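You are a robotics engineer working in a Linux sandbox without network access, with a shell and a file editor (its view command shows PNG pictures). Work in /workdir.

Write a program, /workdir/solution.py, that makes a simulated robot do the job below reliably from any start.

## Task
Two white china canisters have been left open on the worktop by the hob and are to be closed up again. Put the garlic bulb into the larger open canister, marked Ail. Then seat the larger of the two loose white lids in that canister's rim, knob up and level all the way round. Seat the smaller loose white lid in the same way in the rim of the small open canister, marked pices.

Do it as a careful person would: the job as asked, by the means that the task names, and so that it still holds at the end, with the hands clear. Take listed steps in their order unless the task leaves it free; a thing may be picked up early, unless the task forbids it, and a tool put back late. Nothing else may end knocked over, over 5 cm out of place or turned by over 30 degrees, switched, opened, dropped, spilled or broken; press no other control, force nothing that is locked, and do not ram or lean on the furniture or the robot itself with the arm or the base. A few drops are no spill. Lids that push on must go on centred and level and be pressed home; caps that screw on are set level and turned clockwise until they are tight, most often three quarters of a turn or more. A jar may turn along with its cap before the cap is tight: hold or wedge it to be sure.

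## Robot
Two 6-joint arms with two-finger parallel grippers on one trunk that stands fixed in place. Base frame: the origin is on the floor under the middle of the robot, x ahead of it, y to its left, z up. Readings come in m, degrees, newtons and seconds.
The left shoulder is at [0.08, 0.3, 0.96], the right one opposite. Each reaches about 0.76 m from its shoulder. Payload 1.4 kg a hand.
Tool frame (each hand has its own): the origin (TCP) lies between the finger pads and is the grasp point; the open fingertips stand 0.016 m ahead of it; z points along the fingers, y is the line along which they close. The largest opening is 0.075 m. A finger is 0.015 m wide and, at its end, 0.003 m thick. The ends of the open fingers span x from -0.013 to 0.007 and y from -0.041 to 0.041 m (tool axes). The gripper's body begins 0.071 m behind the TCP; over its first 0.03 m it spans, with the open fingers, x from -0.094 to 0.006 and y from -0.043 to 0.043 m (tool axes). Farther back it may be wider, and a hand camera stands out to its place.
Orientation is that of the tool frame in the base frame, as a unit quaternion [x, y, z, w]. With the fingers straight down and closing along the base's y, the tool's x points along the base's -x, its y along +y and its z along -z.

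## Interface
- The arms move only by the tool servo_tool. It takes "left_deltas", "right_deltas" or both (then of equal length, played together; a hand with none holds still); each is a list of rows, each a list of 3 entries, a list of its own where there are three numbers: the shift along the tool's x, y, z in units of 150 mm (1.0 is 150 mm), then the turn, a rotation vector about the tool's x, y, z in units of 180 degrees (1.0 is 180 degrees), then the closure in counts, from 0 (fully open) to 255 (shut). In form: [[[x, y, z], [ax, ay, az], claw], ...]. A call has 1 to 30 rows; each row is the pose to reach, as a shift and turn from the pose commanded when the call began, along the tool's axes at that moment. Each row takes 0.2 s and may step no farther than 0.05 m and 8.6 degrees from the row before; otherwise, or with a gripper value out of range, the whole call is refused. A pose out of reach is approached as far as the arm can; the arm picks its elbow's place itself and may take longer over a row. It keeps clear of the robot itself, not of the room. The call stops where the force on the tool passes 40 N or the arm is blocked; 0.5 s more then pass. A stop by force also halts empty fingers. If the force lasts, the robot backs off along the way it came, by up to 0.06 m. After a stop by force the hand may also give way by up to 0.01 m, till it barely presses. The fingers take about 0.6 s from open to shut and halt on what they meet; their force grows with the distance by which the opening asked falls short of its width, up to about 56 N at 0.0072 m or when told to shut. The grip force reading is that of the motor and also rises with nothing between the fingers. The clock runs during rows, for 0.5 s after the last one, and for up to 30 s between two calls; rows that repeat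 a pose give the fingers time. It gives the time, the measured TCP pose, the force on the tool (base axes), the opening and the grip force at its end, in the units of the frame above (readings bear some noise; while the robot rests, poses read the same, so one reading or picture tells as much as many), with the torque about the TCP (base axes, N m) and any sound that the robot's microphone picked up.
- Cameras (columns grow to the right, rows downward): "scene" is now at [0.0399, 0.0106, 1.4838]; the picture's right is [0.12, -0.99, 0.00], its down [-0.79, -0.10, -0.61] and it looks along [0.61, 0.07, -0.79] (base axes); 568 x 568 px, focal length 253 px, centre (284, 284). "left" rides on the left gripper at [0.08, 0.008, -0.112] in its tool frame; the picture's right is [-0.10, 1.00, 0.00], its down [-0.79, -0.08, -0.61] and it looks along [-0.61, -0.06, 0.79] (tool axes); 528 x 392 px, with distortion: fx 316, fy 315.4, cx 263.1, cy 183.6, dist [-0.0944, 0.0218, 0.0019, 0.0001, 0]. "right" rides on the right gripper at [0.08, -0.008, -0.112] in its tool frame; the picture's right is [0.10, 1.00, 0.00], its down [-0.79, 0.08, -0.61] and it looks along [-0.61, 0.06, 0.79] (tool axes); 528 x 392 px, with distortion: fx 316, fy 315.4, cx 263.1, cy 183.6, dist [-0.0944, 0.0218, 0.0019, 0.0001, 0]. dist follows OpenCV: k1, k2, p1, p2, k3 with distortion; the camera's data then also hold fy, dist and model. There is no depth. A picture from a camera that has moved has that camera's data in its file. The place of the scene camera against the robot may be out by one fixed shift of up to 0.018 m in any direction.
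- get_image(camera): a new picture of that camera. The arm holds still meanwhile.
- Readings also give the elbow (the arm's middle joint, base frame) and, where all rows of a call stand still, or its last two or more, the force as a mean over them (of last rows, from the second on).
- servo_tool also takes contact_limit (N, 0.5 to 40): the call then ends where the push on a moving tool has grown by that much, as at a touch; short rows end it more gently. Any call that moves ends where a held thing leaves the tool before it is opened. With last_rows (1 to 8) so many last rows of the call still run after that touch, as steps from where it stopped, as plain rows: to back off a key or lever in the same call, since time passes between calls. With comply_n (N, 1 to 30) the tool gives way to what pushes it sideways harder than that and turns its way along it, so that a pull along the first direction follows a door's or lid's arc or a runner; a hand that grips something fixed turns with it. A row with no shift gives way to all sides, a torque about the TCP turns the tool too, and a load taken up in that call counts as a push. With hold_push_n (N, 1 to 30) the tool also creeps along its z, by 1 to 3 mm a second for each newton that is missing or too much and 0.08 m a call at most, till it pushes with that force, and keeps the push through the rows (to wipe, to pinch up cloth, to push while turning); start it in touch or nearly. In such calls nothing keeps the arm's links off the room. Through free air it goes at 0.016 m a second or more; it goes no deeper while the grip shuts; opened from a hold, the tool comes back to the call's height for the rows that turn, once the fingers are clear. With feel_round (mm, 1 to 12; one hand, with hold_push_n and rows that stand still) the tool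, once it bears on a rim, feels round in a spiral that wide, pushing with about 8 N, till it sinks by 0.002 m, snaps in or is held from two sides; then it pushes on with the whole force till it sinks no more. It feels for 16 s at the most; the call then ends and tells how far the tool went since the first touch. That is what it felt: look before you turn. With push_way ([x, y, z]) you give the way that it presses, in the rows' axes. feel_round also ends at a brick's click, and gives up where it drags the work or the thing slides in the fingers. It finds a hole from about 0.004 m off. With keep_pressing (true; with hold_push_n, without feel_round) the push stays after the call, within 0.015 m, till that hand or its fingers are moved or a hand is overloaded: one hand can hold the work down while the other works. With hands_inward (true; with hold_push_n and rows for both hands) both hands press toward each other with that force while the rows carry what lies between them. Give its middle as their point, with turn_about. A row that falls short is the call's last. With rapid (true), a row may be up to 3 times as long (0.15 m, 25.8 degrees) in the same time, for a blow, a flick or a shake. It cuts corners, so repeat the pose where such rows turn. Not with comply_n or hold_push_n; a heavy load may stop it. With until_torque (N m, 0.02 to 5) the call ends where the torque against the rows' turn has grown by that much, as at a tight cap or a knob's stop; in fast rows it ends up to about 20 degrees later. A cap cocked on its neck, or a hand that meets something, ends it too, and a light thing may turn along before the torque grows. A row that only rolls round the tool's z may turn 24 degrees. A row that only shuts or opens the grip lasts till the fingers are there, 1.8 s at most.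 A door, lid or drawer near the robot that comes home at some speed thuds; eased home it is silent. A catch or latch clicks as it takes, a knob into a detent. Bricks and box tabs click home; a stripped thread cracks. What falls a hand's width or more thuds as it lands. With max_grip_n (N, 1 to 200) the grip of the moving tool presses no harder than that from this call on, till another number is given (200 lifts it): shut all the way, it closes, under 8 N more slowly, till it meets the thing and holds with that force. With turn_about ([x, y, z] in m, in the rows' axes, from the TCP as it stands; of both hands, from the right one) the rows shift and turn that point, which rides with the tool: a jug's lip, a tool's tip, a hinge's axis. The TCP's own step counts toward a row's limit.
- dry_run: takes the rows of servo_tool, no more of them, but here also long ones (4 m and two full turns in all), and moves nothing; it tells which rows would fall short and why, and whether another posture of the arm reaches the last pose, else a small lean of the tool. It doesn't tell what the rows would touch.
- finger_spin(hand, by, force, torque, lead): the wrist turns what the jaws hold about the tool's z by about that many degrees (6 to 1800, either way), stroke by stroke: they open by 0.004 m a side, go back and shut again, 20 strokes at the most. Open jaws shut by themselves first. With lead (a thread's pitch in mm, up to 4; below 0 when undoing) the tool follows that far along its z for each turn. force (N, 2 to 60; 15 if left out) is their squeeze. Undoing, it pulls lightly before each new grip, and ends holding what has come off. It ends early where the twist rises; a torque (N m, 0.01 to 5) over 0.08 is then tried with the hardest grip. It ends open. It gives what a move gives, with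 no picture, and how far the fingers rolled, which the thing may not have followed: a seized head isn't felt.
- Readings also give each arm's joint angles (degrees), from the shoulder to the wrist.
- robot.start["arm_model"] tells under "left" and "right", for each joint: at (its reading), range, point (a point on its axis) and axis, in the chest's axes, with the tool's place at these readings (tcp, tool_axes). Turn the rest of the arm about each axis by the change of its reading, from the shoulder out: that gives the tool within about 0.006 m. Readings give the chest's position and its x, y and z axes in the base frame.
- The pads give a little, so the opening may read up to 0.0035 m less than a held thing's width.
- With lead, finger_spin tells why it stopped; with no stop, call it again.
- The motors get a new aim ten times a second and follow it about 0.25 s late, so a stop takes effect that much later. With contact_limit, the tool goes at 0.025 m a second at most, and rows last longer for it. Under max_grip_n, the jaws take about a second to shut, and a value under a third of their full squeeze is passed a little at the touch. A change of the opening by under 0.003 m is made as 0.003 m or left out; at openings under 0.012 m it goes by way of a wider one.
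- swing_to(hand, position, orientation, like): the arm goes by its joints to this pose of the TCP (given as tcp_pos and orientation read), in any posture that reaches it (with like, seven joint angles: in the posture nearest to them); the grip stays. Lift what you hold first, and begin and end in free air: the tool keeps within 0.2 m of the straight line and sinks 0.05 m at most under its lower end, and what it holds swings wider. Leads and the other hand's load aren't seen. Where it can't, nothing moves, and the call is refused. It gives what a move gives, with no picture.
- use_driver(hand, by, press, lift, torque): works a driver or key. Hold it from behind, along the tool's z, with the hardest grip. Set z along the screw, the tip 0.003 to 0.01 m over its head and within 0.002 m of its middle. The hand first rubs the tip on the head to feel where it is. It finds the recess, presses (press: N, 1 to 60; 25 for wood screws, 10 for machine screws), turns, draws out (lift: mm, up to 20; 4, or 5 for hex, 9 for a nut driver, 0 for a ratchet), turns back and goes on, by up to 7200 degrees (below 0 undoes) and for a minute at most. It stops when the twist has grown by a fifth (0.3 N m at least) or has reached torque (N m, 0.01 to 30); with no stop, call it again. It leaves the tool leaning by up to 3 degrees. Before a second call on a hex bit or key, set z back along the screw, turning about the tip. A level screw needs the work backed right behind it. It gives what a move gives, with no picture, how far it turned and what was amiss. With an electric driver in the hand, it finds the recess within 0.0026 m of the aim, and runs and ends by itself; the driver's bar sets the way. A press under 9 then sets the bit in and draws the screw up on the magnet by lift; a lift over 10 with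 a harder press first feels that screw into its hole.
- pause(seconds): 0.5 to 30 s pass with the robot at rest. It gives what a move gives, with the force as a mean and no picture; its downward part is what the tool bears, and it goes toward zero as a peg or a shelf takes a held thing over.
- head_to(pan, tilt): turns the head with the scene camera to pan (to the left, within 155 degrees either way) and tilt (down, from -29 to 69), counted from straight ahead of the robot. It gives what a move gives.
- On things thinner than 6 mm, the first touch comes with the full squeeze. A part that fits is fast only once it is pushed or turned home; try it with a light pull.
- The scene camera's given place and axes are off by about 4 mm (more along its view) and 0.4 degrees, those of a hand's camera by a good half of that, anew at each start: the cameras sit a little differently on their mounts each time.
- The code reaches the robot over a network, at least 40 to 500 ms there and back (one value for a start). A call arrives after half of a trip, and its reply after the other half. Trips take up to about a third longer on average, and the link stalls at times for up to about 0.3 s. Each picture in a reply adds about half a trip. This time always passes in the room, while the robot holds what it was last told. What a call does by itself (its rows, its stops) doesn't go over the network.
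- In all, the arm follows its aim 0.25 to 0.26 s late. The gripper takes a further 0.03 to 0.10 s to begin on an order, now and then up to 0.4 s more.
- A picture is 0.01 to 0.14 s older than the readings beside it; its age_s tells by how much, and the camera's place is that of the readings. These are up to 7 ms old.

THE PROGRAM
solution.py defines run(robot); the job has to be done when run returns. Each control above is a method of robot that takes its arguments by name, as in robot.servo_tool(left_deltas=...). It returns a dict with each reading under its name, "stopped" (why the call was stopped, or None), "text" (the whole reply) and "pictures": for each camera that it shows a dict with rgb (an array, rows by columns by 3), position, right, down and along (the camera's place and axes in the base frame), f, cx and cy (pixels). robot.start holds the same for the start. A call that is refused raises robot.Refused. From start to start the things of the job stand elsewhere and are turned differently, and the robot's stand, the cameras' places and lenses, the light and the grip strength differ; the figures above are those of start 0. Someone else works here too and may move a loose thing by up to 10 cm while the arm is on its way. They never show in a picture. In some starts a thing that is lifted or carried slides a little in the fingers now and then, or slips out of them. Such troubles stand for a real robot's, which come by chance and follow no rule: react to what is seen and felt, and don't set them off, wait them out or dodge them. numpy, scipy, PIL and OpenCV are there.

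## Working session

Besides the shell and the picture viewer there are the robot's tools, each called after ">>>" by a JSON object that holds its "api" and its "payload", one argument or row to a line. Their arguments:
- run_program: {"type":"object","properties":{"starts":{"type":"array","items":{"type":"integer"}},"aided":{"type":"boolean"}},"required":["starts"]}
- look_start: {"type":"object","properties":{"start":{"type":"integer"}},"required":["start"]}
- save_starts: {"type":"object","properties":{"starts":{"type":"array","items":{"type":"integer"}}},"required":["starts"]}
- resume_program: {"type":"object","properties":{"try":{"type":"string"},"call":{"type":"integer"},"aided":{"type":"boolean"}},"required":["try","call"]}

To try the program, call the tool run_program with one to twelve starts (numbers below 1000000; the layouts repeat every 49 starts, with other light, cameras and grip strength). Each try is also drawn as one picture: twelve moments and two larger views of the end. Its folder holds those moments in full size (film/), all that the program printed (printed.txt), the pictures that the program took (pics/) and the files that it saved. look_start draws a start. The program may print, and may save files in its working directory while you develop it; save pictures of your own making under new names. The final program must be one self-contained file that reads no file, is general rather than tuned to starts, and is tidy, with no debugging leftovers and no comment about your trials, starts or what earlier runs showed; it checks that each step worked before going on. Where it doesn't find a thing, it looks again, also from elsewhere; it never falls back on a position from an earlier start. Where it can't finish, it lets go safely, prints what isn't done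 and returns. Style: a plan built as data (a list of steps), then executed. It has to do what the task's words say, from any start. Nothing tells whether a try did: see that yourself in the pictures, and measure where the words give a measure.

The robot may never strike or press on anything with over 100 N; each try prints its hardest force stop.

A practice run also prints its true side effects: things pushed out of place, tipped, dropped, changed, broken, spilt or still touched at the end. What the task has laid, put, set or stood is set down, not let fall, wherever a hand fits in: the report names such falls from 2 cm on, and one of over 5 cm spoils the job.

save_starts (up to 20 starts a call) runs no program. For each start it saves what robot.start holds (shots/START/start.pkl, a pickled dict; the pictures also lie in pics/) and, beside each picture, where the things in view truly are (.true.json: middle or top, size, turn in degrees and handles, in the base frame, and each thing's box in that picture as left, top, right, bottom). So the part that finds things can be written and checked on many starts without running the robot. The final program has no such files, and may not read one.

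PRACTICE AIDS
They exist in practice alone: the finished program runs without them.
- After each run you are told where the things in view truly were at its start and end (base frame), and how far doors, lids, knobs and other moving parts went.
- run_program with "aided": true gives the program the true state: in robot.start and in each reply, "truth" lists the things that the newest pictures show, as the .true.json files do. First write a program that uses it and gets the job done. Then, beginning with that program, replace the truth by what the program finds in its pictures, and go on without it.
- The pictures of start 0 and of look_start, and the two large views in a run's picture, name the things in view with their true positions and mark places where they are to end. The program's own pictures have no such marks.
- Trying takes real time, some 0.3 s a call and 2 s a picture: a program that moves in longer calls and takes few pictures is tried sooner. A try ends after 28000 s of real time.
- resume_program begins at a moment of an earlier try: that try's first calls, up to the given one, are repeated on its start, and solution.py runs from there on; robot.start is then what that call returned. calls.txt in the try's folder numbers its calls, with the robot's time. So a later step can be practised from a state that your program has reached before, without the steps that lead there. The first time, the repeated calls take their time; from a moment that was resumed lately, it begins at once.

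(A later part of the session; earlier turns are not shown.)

View /tmp/m.png

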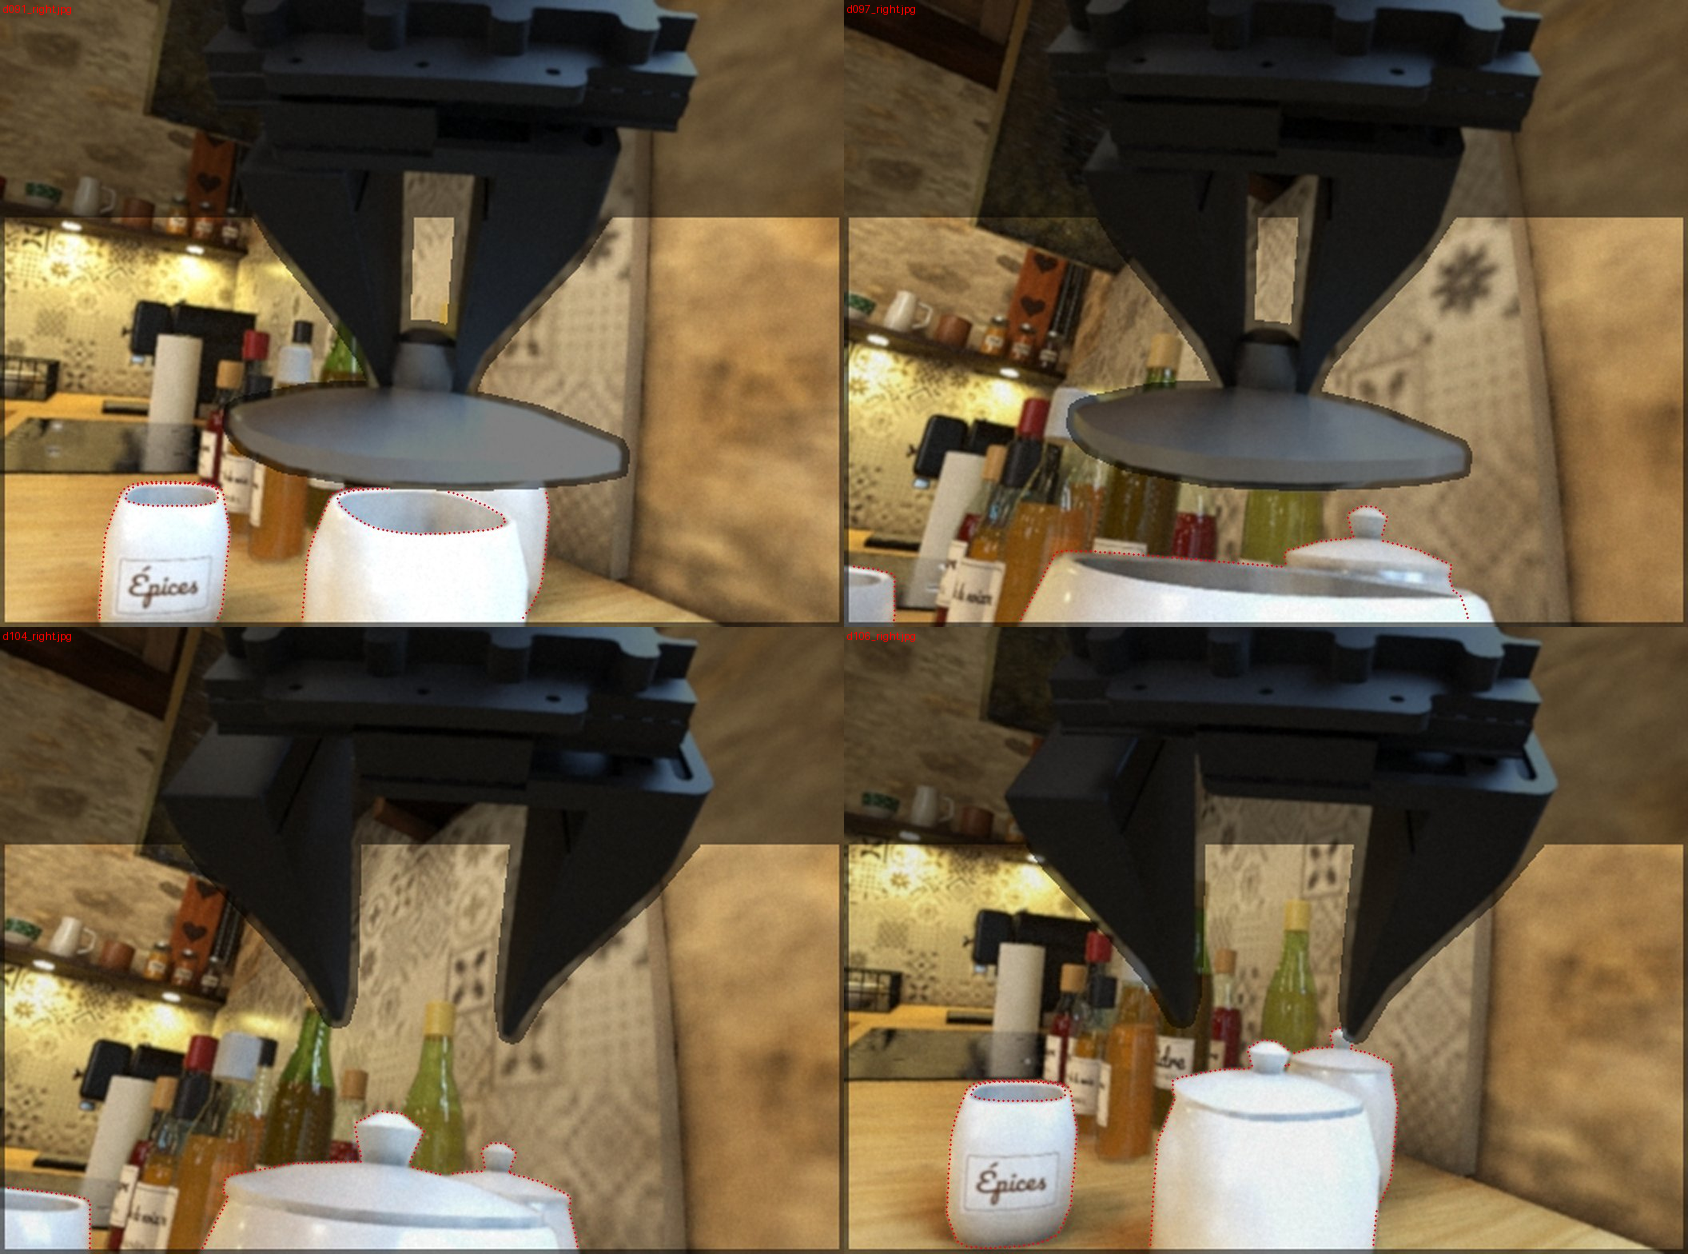

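```bash
cd /workdir/dev; ls; wc -l p*.py; cat mk.sh; cat p1_head.py p2_things.py p3_vision.py
```

```text
bundle.py
cal1.py
cal2.py
dbg.py
e1.py
e2.py
e3.py
e4.py
e5.py
explib.py
fake.py
hooks.py
kin.py
mk.sh
mont.py
p1_head.py
p2_things.py
p3_vision.py
p4_scene.py
p5_arm.py
p6_hand.py
p7_room.py
p8_job.py
r.sh
rp.py
t.sh
v.sh
vis0.py
x1.py
x2.py
x3.py
xl.py
   53 p1_head.py
   96 p2_things.py
  261 p3_vision.py
   89 p4_scene.py
   65 p5_arm.py
  193 p6_hand.py
  137 p7_room.py
  572 p8_job.py
 1466 total
#!/bin/bash
cd /workdir/dev; cat p1_head.py p2_things.py p3_vision.py p4_scene.py p5_arm.py p6_hand.py p7_room.py p8_job.py dbg.py hooks.py "$@" > ../solution.py; python3 -m py_compile ../solution.py
"""Put the garlic into its canister and seat the lids on the two open canisters."""
import itertools
import math
from collections import namedtuple

import cv2
import numpy as np
from scipy.linalg import block_diag
from scipy.spatial.transform import Rotation

WORKTOP = 0.9
UP = np.array([0.0, 0.0, 1.0])


class Trouble(Exception):
    """A step can't go on as it was planned."""


class DeadEnd(Trouble):
    """A trouble that another attempt will hardly get round."""


def rot(axis, degrees):
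    c, s = math.cos(math.radians(degrees)), math.sin(math.radians(degrees))
    return np.array({"x": [[1, 0, 0], [0, c, -s], [0, s, c]],
                     "y": [[c, 0, s], [0, 1, 0], [-s, 0, c]],
                     "z": [[c, -s, 0], [s, c, 0], [0, 0, 1]]}[axis], float)


def turn(vector):
    return Rotation.from_rotvec(vector).as_matrix()


def turn_of(R):
    return Rotation.from_matrix(R).as_rotvec()


def angle_between(A, B):
    return math.degrees(math.acos(min(1.0, max(-1.0, (np.sum(A * B) - 1) / 2))))


def yaw_of(R):
    return math.degrees(math.atan2(R[1, 0] - R[0, 1], R[0, 0] + R[1, 1]))


def wrap(degrees, period):
    return (degrees + period / 2) % period - period / 2


def norm(v):
    return float(np.linalg.norm(v))


# ---------------------------------------------------------------- the things and their shapes

def lathe(profile, corners, power=3.0):
    """Corner points of a convex body with a rounded-square section; profile is (radius, height) pairs."""
    t = np.arange(corners) * 2 * np.pi / corners
    ring = np.c_[np.cos(t), np.sin(t)]
    ring /= (np.sum(np.abs(ring) ** power, axis=1) ** (1 / power))[:, None]
    return np.concatenate([np.c_[ring * r, np.full(corners, z)] for r, z in profile])


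PLUG_DEPTH = 0.006
KNOB_HEIGHT = 0.031


def lid_parts(radius, foot=0.0, power=3.0):
    dome = [(radius, 0.0058), (radius, 0.0098), (0.6 * radius, 0.0163), (0.0072, 0.0198)]
    knob = [(0.0072, 0.0198), (0.011, 0.0318), (0.0046, 0.0366)]
    return [lathe(profile, 20, power) + foot * UP for profile in (dome, knob)]


def barrel(radius, height, power=3.0):
    profile = np.array([(0.852, 0.0), (0.991, 0.18), (1.001, 0.45), (1.002, 0.73), (0.9285, 0.865), (0.844, 1.005)])
    return lathe(profile * (radius, height), 28, power)


class Thing:
    """Convex parts that stand at p (the middle of the foot), turned by R."""

    def __init__(self, name, kind, radius, height, parts, mouth=None, plug=None):
        self.name, self.kind, self.radius, self.height = name, kind, radius, height
        self.parts, self.mouth, self.plug = parts, mouth, plug
        self.square = name != "salt canister" and kind != "bulb"
        self.p, self.R, self.yaw_doubt = None, np.eye(3), 5.0
        self.match = self.shown = 0.0

    def stand(self, x, y, yaw=0.0):
        self.p, self.R = np.array([x, y, WORKTOP]), rot("z", yaw)

    def at(self, height):
        return self.p + height * self.R[:, 2]

    def bodies(self, eye):
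        """The corners of the parts that make the outline from there; a lid's plug shows from below."""
        below = self.plug is not None and (eye - self.p) @ self.R[:, 2] < PLUG_DEPTH + 0.005
        return [self.p + part @ self.R.T for part in self.parts + [self.plug] * int(below)]

    def blocks(self):
        """Upright blocks (radius, top) that hold the thing."""
        return {"lid": [(self.radius, 0.012), (0.6 * self.radius, 0.019), (0.011, self.height)],
                "bulb": [(self.radius, 0.036), (0.008, self.height)]}.get(self.kind, [(self.radius, self.height)])

    def close_with(self, lid):
        self.parts = self.parts + [(lid.p - self.p + part @ lid.R.T) @ self.R for part in lid.parts]
        self.kind, self.mouth, self.height = "closed", None, self.height + lid.height - PLUG_DEPTH

    @property
    def raised(self):
        return self.p[2] > WORKTOP + 0.03

    @property
    def yaw(self):
        return yaw_of(self.R)

    @property
    def lean(self):
        return math.degrees(math.acos(min(1.0, self.R[2, 2])))


def poses_of(movers):
    return [(mover.p, mover.R) for mover in movers]


def restore(movers, poses):
    for mover, pose in zip(movers, poses):
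        mover.p, mover.R = pose


def make_things():
    def canister(name, radius, height):
        mouth = lathe([(0.82 * radius - 0.0025, 1.005 * height)], 28)
        return Thing(name, "canister", radius, height, [barrel(radius, height)], mouth)

    def lid(name, radius):
        plug = lathe([(0.68 * radius, 0.0), (0.68 * radius, PLUG_DEPTH)], 20)
        return Thing(name, "lid", radius, 0.037, lid_parts(radius), plug=plug)

    bulb = [(0.0165, 0.0007), (0.0228, 0.0037), (0.027, 0.0097), (0.0282, 0.016), (0.0257, 0.0239), (0.0192, 0.0311),
            (0.008, 0.0377)]
    things = [canister("large canister", 0.055, 0.11), canister("small canister", 0.0377, 0.088),
              lid("large lid", 0.0485), lid("small lid", 0.0336),
              Thing("garlic", "bulb", 0.028, 0.051, [lathe(bulb, 20, 2.0)]),
              Thing("salt canister", "closed", 0.05, 0.141,
                    [barrel(0.05, 0.11, 2.0)] + lid_parts(0.044, 0.11 - PLUG_DEPTH, 2.0))]
    return {thing.name: thing for thing in things}


# ---------------------------------------------------------------- pictures and outlines

def sample(image, uv):
    uv = np.asarray(uv, np.float32)
    flat = uv.reshape(-1, 2)
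    padded = np.zeros((len(flat) // 256 + 1, 256, 2), np.float32)
    padded.reshape(-1, 2)[:len(flat)] = flat
    out = cv2.remap(image, padded, None, cv2.INTER_LINEAR, borderMode=cv2.BORDER_REPLICATE)
    return out.reshape((-1,) + image.shape[2:])[:len(flat)].reshape(uv.shape[:-1] + image.shape[2:])


class View:
    """A picture with its camera's place p and axes R."""

    def __init__(self, picture):
        self.rgb = np.asarray(picture["rgb"], np.float32)
        self.p = np.array(picture["position"], float)
        u, _, vt = np.linalg.svd(np.array([picture["right"], picture["down"], picture["along"]], float).T)
        self.R = u @ vt
        self.f = np.array([picture["f"], picture.get("fy", picture["f"])], float)
        self.c = np.array([picture["cx"], picture["cy"]], float)
        self.k = np.array(picture.get("dist", np.zeros(5)), float)
        red, green, blue = np.moveaxis(self.rgb, 2, 0)
        white = 0.4 * blue + 130 * np.minimum(blue / 70, 1) * np.minimum((blue + 4) / (np.maximum(red, green) + 12), 1)
        self.fine = cv2.GaussianBlur(np.dstack([self.rgb, white]), (0, 0), 0.7)
        self.soft = cv2.GaussianBlur(white, (0, 0), 1.5)
        self.pale = cv2.GaussianBlur((blue + 10) / (self.rgb.max(2) + 20), (0, 0), 0.7)
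        red, green, blue = np.moveaxis(cv2.GaussianBlur(self.rgb, (0, 0), 0.8), 2, 0)
        self.wood = ((red > 90) & (blue < 0.8 * red) & (green > 0.55 * red) & (green < 1.03 * red)).astype(np.float32)
        self.open = np.zeros_like(red)
        self.open[3:-3, 3:-3] = 1

    def cover(self, polygons, margin):
        """Leave these parts of the picture out of all fits."""
        mask = np.zeros(self.open.shape, np.uint8)
        for polygon in polygons:
            cv2.fillPoly(mask, [np.round(polygon).astype(np.int32)], 1)
        self.open = self.open * (1 - cv2.dilate(mask, cv2.getStructuringElement(cv2.MORPH_ELLIPSE, (2 * margin + 1,) * 2)))

    def flat(self, points):
        q = (points - self.p) @ self.R
        return q[..., :2] / np.maximum(q[..., 2:], 0.01)

    def project(self, points):
        n, k = self.flat(points), self.k
        x, y = n[..., 0], n[..., 1]
        r2 = np.minimum(x * x + y * y, 2.5)
        gain = 1 + r2 * (k[0] + r2 * (k[1] + r2 * k[4]))
        return np.stack([x * gain + 2 * k[2] * x * y + k[3] * (r2 + 2 * x * x),
                         y * gain + k[2] * (r2 + 2 * y * y) + 2 * k[3] * x * y], -1) * self.f + self.c

    def faces(self, thing):
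        return any((point - self.p) @ self.R[:, 2] > 0.05 and np.abs(self.flat(point)).max() < 1.3
                   for point in (thing.at(thing.height / 2), thing.at(thing.height)))

    def lines_up(self, thing, canister):
        """Whether a thing is seen right past the top of a canister."""
        sight = (thing.at(thing.height / 2) - self.p) / norm(thing.at(thing.height / 2) - self.p)
        return norm(np.cross(sight, canister.at(canister.height + 0.01) - self.p)) < canister.radius

    def slopes(self, points, normals):
        """Pixels along the normals for each metre that the points move."""
        moved = self.project(points[:, None] + 1e-4 * np.eye(3)) - self.project(points)[:, None]
        return np.sum(moved * normals[:, None], 2) / 1e-4


def contour(view, corners, spacing):
    """Points along a convex body's outline, their outward normals, and the outline in pixels."""
    order = cv2.convexHull((view.flat(corners) * 1000).astype(np.float32), returnPoints=False)[:, 0]
    loop = corners[order]
    polygon = view.project(loop)
    edges = np.roll(polygon, -1, 0) - polygon
    lengths = np.linalg.norm(edges, axis=1) + 1e-9
    ends = np.r_[0, np.cumsum(lengths)]
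    steps = np.arange(spacing / 2, ends[-1], spacing)
    k = np.searchsorted(ends, steps) - 1
    share = ((steps - ends[k]) / lengths[k])[:, None]
    points = loop[k] * (1 - share) + np.roll(loop, -1, 0)[k] * share
    return points, np.c_[edges[k, 1], -edges[k, 0]] / lengths[k, None], polygon


def within(polygon, uv, margin):
    edges = np.roll(polygon, -1, 0) - polygon
    outward = np.c_[edges[:, 1], -edges[:, 0]] / (np.linalg.norm(edges, axis=1)[:, None] + 1e-9)
    return np.max(uv @ outward.T - np.sum(polygon * outward, 1), 1) < margin


def outlines(view, things, others, spacing, masked=True):
    """For each thing its outline points in sight, their normals (from white to less white) and their share."""
    present = [t for t in list(things) + list(others) if view.faces(t)]
    shapes = {t: [contour(view, body, spacing) for body in t.bodies(view.p)] for t in present}
    found = {}
    for thing in (t for t in things if t in shapes):
        pieces, whole = [], 0
        curves = list(shapes[thing])
        if thing.mouth is not None and (view.p - thing.at(thing.height)) @ thing.R[:, 2] > 0.2 * norm(view.p - thing.p):
            curves.append(contour(view, thing.p + thing.mouth @ thing.R.T, spacing))
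        for index, (points, normals, _) in enumerate(curves):
            is_mouth = index == len(shapes[thing])
            uv = view.project(points)
            keep = np.ones(len(uv), bool)
            for k, (_, _, polygon) in enumerate(shapes[thing]):
                if k != index and not is_mouth:
                    keep &= ~within(polygon, uv, 0.5)
            whole += keep.sum()
            if masked:
                keep &= sample(view.open, uv) > 0.9
            for other in present:
                behind = norm(other.p - view.p) > norm(thing.p - view.p) + 0.03
                if other is not thing and not (is_mouth and behind):
                    for _, _, polygon in shapes[other]:
                        keep &= ~within(polygon, uv, 1.0)
            pieces.append((points[keep], -normals[keep] if is_mouth else normals[keep]))
        points, normals = (np.concatenate(x) for x in zip(*pieces))
        if len(points):
            found[thing] = points, normals, len(points) / whole
    return found


def off_white(step):
    """How much a step in colour looks like the edge of something white."""
    return np.maximum(step[..., 3], 0.2 * np.linalg.norm(step[..., :3], axis=-1))


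def seek_edges(image, uv, normals, reach, measure=off_white, faint=4.0, strong=22.0):
    """How far along each normal the image's steepest step lies, and how plain that edge is (0 to 1)."""
    t = np.arange(-reach - 1.5, reach + 1.51, 0.5)
    profile = sample(image, uv[:, None] + t[None, :, None] * normals[:, None])
    fall, t = measure(profile[:, :-4] - profile[:, 4:]), t[2:-2]
    peaks = np.zeros_like(fall)
    peaks[:, 1:-1] = (fall[:, 1:-1] >= fall[:, :-2]) & (fall[:, 1:-1] >= fall[:, 2:])
    merit = peaks * np.sqrt(np.maximum(fall, 0)) * np.exp(-0.5 * (t / reach) ** 2)
    k, i = merit.argmax(1).clip(1, len(t) - 2), np.arange(len(uv))
    a, b, c = fall[i, k - 1], fall[i, k], fall[i, k + 1]
    offset = t[k] + 0.5 * np.clip(0.5 * (a - c) / np.minimum(a - 2 * b + c, -1e-6), -1, 1)
    return offset, np.clip((b - faint) / (strong - faint), 0, 1) * peaks[i, k]


def leeway(shift, lift, lean, spin):
    """How a pose may be off, as columns of shift and turn: metres sideways and upward, degrees of lean and spin."""
    return np.diag(np.r_[shift, shift, lift, np.radians([lean, lean, spin])] + 1e-6)


def standing_leeway(thing):
    """How the pose of a thing that isn't held may be off."""
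    if thing.raised:
        return leeway(0.005, 0.003, 4, 5)
    return leeway(0.007 if thing.kind == "bulb" else 0.003, 0, 0, thing.yaw_doubt * thing.square)


def rate_outlines(view, things, others, spacing):
    """Note on each thing how much of its outline is in sight, and how much of that lies on an edge."""
    seen, good, count = outlines(view, things, others, spacing), 0.0, 20
    for thing in things:
        thing.match = thing.shown = 0.0
        if thing in seen:
            points, normals, thing.shown = seen[thing]
            offset, plain = seek_edges(view.fine, view.project(points), normals, 3.0)
            near = 2.5 if thing.kind == "bulb" and spacing > 2 else 1.0
            thing.match = float(np.mean(np.minimum(2 * plain, 1) * np.exp(-0.5 * (offset / near) ** 2)))
            good, count = good + thing.match * len(points), count + len(points)
    return good / count


def fit_outlines(view, free, others=(), camera=None, reaches=(9, 7, 5, 4, 3, 2.5, 2.5), spacing=4):
    """Move the free things ({thing: leeway}) and the camera onto the picture's edges.

    camera, if it may move, is (leeway, the point that it turns about, its expected place and axes).
    Gives the merit of the fit and the doubt that is left about each thing's yaw.
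    """
    things = list(free)
    give, pivot, p, R = camera or (leeway(0, 0, 0, 0), view.p, view.p, view.R)
    known = prior = block_diag(*[np.linalg.inv(modes @ modes.T) for modes in [give, *free.values()]])
    total = np.zeros(len(prior))
    total[:6] = np.r_[view.p + view.R @ R.T @ (pivot - p) - pivot, turn_of(view.R @ R.T)]
    pivot = pivot + total[:3]
    for reach in reaches:
        blocks = []
        for thing, (points, normals, _) in outlines(view, things, others, spacing).items():
            offset, plain = seek_edges(view.fine, view.project(points), normals, reach)
            slope, at = view.slopes(points, normals), 6 + 6 * things.index(thing)
            rows = np.zeros((len(points), len(prior)))
            rows[:, :6] = -np.c_[slope, np.cross(points - pivot, slope)]
            rows[:, at:at + 6] = np.c_[slope, np.cross(points - thing.p, slope)]
            blocks.append((rows, offset, plain * (0.15 if thing.kind == "bulb" else 1.0)))
        if not blocks:
            break
        rows, offset, plain = (np.concatenate(x) for x in zip(*blocks))
        step = np.zeros(len(prior))
        for _ in range(4):
            weight = plain / (1 + ((offset - rows @ step) / (0.3 * reach)) ** 2) / max(1.0, 0.35 * reach) ** 2 / 3
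            known = rows.T @ (rows * weight[:, None]) + prior
            step = np.linalg.solve(known, rows.T @ (weight * offset) - prior @ total)
        total += step
        spin = turn(step[3:6])
        view.p, view.R, pivot = pivot + spin @ (view.p - pivot) + step[:3], spin @ view.R, pivot + step[:3]
        for thing, own in zip(things, step[6:].reshape(-1, 6)):
            thing.p, thing.R = thing.p + own[:3], turn(own[3:]) @ thing.R
    merit = rate_outlines(view, things, others, spacing) - 0.004 * total @ prior @ total
    return merit, dict(zip(things, np.degrees(np.sqrt(np.diag(np.linalg.inv(known))[11::6]))))


def fit_best(view, starts, free, others=(), camera=None):
    """Fit from each start (poses of the camera and the free things) and keep the best fit."""
    movers, fits = [view, *free], []
    for start in starts:
        restore(movers, start)
        fits.append((fit_outlines(view, free, others, camera), poses_of(movers)))
    result, poses = max(fits, key=lambda fit: fit[0][0])
    restore(movers, poses)
    rate_outlines(view, list(free), others, 4)
    return result


def pixel_shifts(across, down):
    return np.stack(np.meshgrid(*[3 * np.arange(-(n // 3), n // 3 + 1) for n in (across, down)]), -1).reshape(-1, 2)


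def rate_shifts(view, things, others, shifts):
    """For each shift of the things' outlines in the picture, how well they fall on its edges."""
    seen = list(outlines(view, things, others, 9, masked=False).values())
    if not seen:
        return np.zeros(len(shifts))
    uv, normals = view.project(np.concatenate([s[0] for s in seen])), np.concatenate([s[1] for s in seen])
    near = np.all(np.abs(uv - view.c) < view.c + 20 + np.abs(shifts).max(0), 1)
    uv, normals = (uv[near] + shifts[:, None]).astype(np.float32), normals[near].astype(np.float32)
    fall = np.clip((sample(view.soft, uv - 2 * normals) - sample(view.soft, uv + 2 * normals)) / 30, 0, 1)
    sight = sample(view.open, uv)
    return np.sum(fall * sight, 1) / (np.sum(sight, 1) + 15)


def camera_starts(view, things, doubt):
    """Starts for a fit: the camera as it is expected, and where a search lays the outlines best on the edges."""
    span = int(12 + 27 * doubt)
    shifts, p, R, hopes = pixel_shifts(span, span), view.p, view.R, []
    axes = rot("z", math.degrees(math.atan2(R[1, 2], R[0, 2])))
    steps = (-1, -0.5, 0, 0.5, 1) if doubt > 0.6 else (-1, 0, 1)
    for step in itertools.product(steps, (-1, 0, 1) if doubt > 0.6 else (0,), steps):
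        view.p = p + 0.012 * doubt * axes @ step
        merit = rate_shifts(view, things, (), shifts)
        merit *= np.exp(-0.05 * (np.sum(shifts ** 2, 1) / span ** 2 + np.dot(step, step) / 2))
        across, down = shifts[merit.argmax()] / view.f
        hopes.append((merit.max(), (view.p, R @ turn([down, -across, 0]))))
    view.p, picked = p, []
    for _, pose in sorted(hopes, key=lambda hope: -hope[0]):
        if all(norm(pose[0] - other[0]) > 0.01 * doubt for other in picked):
            picked.append(pose)
    return [[pose] + poses_of(things) for pose in [(p, R)] + picked[:5 if doubt > 0.3 else 2]]


def thing_starts(view, thing, others, poses, shifts):
    """Starts for a fit: the thing as it is expected, and the best of these poses, shifted in the picture."""
    expected, hopes = (thing.p, thing.R), []
    for thing.p, thing.R in poses:
        merit = rate_shifts(view, [thing], others, shifts)
        depth = (thing.p - view.p) @ view.R[:, 2]
        hopes.append((merit.max(), (thing.p + view.R[:, :2] @ (shifts[merit.argmax()] / view.f) * depth, thing.R)))
    hopes.sort(key=lambda hope: -hope[0])
    return [[(view.p, view.R), pose] for pose in [expected] + [pose for _, pose in hopes[:5]]]
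```

```bash
cd /workdir/dev; cat p4_scene.py p5_arm.py
```

```text
# ---------------------------------------------------------------- finding things from the head

def likely_places(view, thing, count):
    """The places on the worktop where the picture looks most like this thing's white outline."""
    x, y = np.meshgrid(np.arange(0.22, 1.02, 0.008), np.arange(-0.52, 0.56, 0.008))
    feet = np.c_[x.ravel(), y.ravel(), np.full(x.size, WORKTOP)]
    middles = view.project(feet + 0.35 * thing.height * UP)
    bright = view.pale * np.minimum(view.rgb[..., 2] / 90, 1)
    hopeful = np.flatnonzero((sample(cv2.blur(bright, (7, 7)), middles) > 0.55) & (sample(view.open, middles) > 0.9))
    t = np.arange(24) * np.pi / 12
    ways = np.c_[np.cos(t), np.sin(t)]
    soft = view.fine[..., 2] - 0.3 * view.fine[..., 0]
    score = np.zeros(x.size, np.float32)
    for yaw in (0, 30, 60):
        for cells in np.array_split(hopeful, len(hopeful) // 1000 + 1):
            def edge(corners):
                uv = view.project(feet[cells, None] + corners @ rot("z", yaw).T)
                rim = np.take_along_axis(uv, np.argmax(uv @ ways.T, 1)[..., None], 1)
                return np.concatenate([rim, (rim + np.roll(rim, 1, 1)) / 2], 1), np.r_[ways, ways + np.roll(ways, 1, 0)]
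            rim, out = edge(np.concatenate(thing.parts[:2]) if thing.kind == "closed" else thing.parts[0])
            out = out / np.linalg.norm(out, axis=1)[:, None]
            value = np.clip((sample(soft, rim - 2 * out) - sample(soft, rim + 2 * out)) / 40, 0, 1).mean(1)
            inner = (rim + rim.mean(1, keepdims=True)) / 2
            value *= np.clip((sample(bright, inner).mean(1) - 0.5) / 0.25, 0, 1)
            if thing.mouth is not None:
                rim, _ = edge(thing.mouth)
                value *= 0.6 + np.clip((sample(view.rgb[..., 0], rim + out) - sample(view.rgb[..., 0], rim - 2.5 * out))
                                       / 30, 0, 1).mean(1)
            score[cells] = np.maximum(score[cells], value)
    grid = score.reshape(x.shape)
    peaks = np.flatnonzero((grid >= cv2.dilate(grid, np.ones((5, 5)))) & (grid > 0.15))
    return feet[peaks[np.argsort(-score[peaks])][:count], :2]


def appraise(view, thing):
    """How well a fitted thing explains its patch: edges, a white inside, and worktop round its foot."""
    points, normals, _ = contour(view, thing.p + thing.parts[0] @ thing.R.T, 2)
    rim = view.project(points)
    inside = np.concatenate([rim.mean(0) + share * (rim - rim.mean(0)) for share in (0.3, 0.55, 0.8)])
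    white = np.mean((sample(view.pale, inside) > 0.68) & (sample(view.rgb[..., 2], inside) > 70))
    low = points[:, 2] < thing.p[2] + 0.025
    footing = np.mean(sample(view.wood, rim[low] + 3.5 * normals[low]))
    return thing.match * white * min(1.0, 0.3 + 1.4 * footing)


def fit_from_head(view, thing, others, place):
    """Fit a thing near a place, from several turns; gives the pose that matches best."""
    best = None
    for yaw in (0, 30, 60) if thing.square else (0,):
        thing.stand(*place, yaw)
        fit_outlines(view, {thing: leeway(0.02, 0, 0, 40 * thing.square)}, others,
                     reaches=(3, 2.5, 2, 2), spacing=1.5)
        if best is None or thing.match > best[0]:
            best = thing.match, thing.shown, thing.p, thing.R
    thing.match, thing.shown, thing.p, thing.R = best


def still_there(view, thing, others):
    """Whether the picture shows a thing about where it is thought to be."""
    pose = thing.p, thing.R
    fit_outlines(view, {thing: leeway(0.005, 0, 0, 0)}, others, reaches=(3, 2.5, 2), spacing=1.5)
    there = thing.match > 0.62 and thing.shown > 0.25 and norm(thing.p - pose[0]) < 0.009
    thing.p, thing.R = pose
    return there


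def find_standing(view, wanted, known, least=0.5):
    """Find the wanted things on the worktop, each apart from those that are known; gives those found."""
    found = []
    rank = {"canister": 0, "closed": 1, "lid": 2, "bulb": 3}
    for thing in sorted(wanted, key=lambda t: (rank[t.kind], -t.radius)):
        others, before, best = known + found, (thing.p, thing.R), (least, None, None)
        for place in likely_places(view, thing, 8):
            if thing.name != "salt canister" and min(norm(place - (0.08, 0.3 * side)) for side in (-1, 1)) > 0.85:
                continue
            if any(norm(place - other.p[:2]) < 0.6 * (thing.radius + other.radius) for other in others):
                continue
            fit_from_head(view, thing, others, place)
            merit = appraise(view, thing) * min(1.0, thing.shown / 0.55)
            if merit > best[0]:
                best = merit, thing.p, thing.R
        thing.merit = best[0]
        thing.p, thing.R = before if best[1] is None else best[1:]
        if best[1] is not None:
            thing.yaw_doubt = 5.0
            found.append(thing)
    return found


# ---------------------------------------------------------------- the arm's reach

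SIDE = {"left": 1.0, "right": -1.0}
UPPER_ARM, FOREARM, FOREARM_BEND = 0.264, math.hypot(0.06, 0.245), math.atan2(0.06, 0.245)
WRIST_LINK = 0.074
WRIST = np.array([-0.044, 0.0, -0.1663])


def arm_foot(side):
    return np.array([0.06, 0.3 * SIDE[side], 0.96])


def bearing(side, point):
    way = np.asarray(point)[:2] - arm_foot(side)[:2]
    return math.degrees(math.atan2(way[1], way[0]))


def aim(heading, tilt, roll=0.0):
    """Tool axes with the fingers tilted from straight down toward the heading."""
    return rot("z", heading) @ rot("y", 180.0 - tilt) @ rot("z", roll)


def home_pose(side):
    p = np.array([0.33, 0.35 * SIDE[side], 1.10])
    return p, aim(bearing(side, p), 35)


def lookout_pose(side):
    p = np.array([0.38, 0.2 * SIDE[side], 1.12])
    return p, aim(bearing(side, p), 24)


def solve_arm(side, p, R):
    """For a tool pose: the joint angles, the places of elbow and wrist joint, and the reach to spare."""
    wrist = p + R @ WRIST
    swing = math.radians(bearing(side, wrist))
    out = np.array([math.cos(swing), math.sin(swing), 0.0])
    across = np.array([-out[1], out[0], 0.0])
    sideways = float(R[:, 2] @ across)
    link = R[:, 2] - sideways * across
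    link /= norm(link) + 1e-12
    shoulder, joint = arm_foot(side) + 0.02 * out, wrist - WRIST_LINK * link
    r, z = (joint - shoulder) @ out, joint[2] - shoulder[2]
    bend = math.acos(max(-1.0, min(1.0, (r * r + z * z - UPPER_ARM ** 2 - FOREARM ** 2) / (2 * UPPER_ARM * FOREARM))))
    lift = math.atan2(r, z) - math.atan2(FOREARM * math.sin(bend), UPPER_ARM + FOREARM * math.cos(bend))
    pitch = math.atan2(link @ out, link[2]) % (2 * math.pi)
    under = math.cos(pitch) * out - math.sin(pitch) * UP
    roll = math.atan2(-R[:, 1] @ under, R[:, 0] @ under)
    q = np.degrees([swing, lift, bend + FOREARM_BEND, pitch - lift - bend - FOREARM_BEND,
                    math.asin(max(-1.0, min(1.0, sideways))), roll])
    elbow = shoulder + UPPER_ARM * (math.sin(lift) * out + math.cos(lift) * UP)
    return q, (elbow, joint), UPPER_ARM + FOREARM - math.hypot(r, z)


def arm_pose(side, q):
    """The tool pose at joint angles as solve_arm gives them."""
    out = rot("z", q[0])[:, 0]
    lift, fore, pitch = np.radians(np.cumsum(q[1:4]))
    wrist = arm_foot(side) + 0.02 * out
    for length, angle in ((UPPER_ARM, lift), (FOREARM, fore - FOREARM_BEND), (WRIST_LINK, pitch)):
        wrist = wrist + length * (math.sin(angle) * out + math.cos(angle) * UP)
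    R = rot("z", q[0]) @ rot("y", math.degrees(pitch)) @ rot("x", -q[4]) @ rot("z", q[5])
    return wrist - R @ WRIST, R
```

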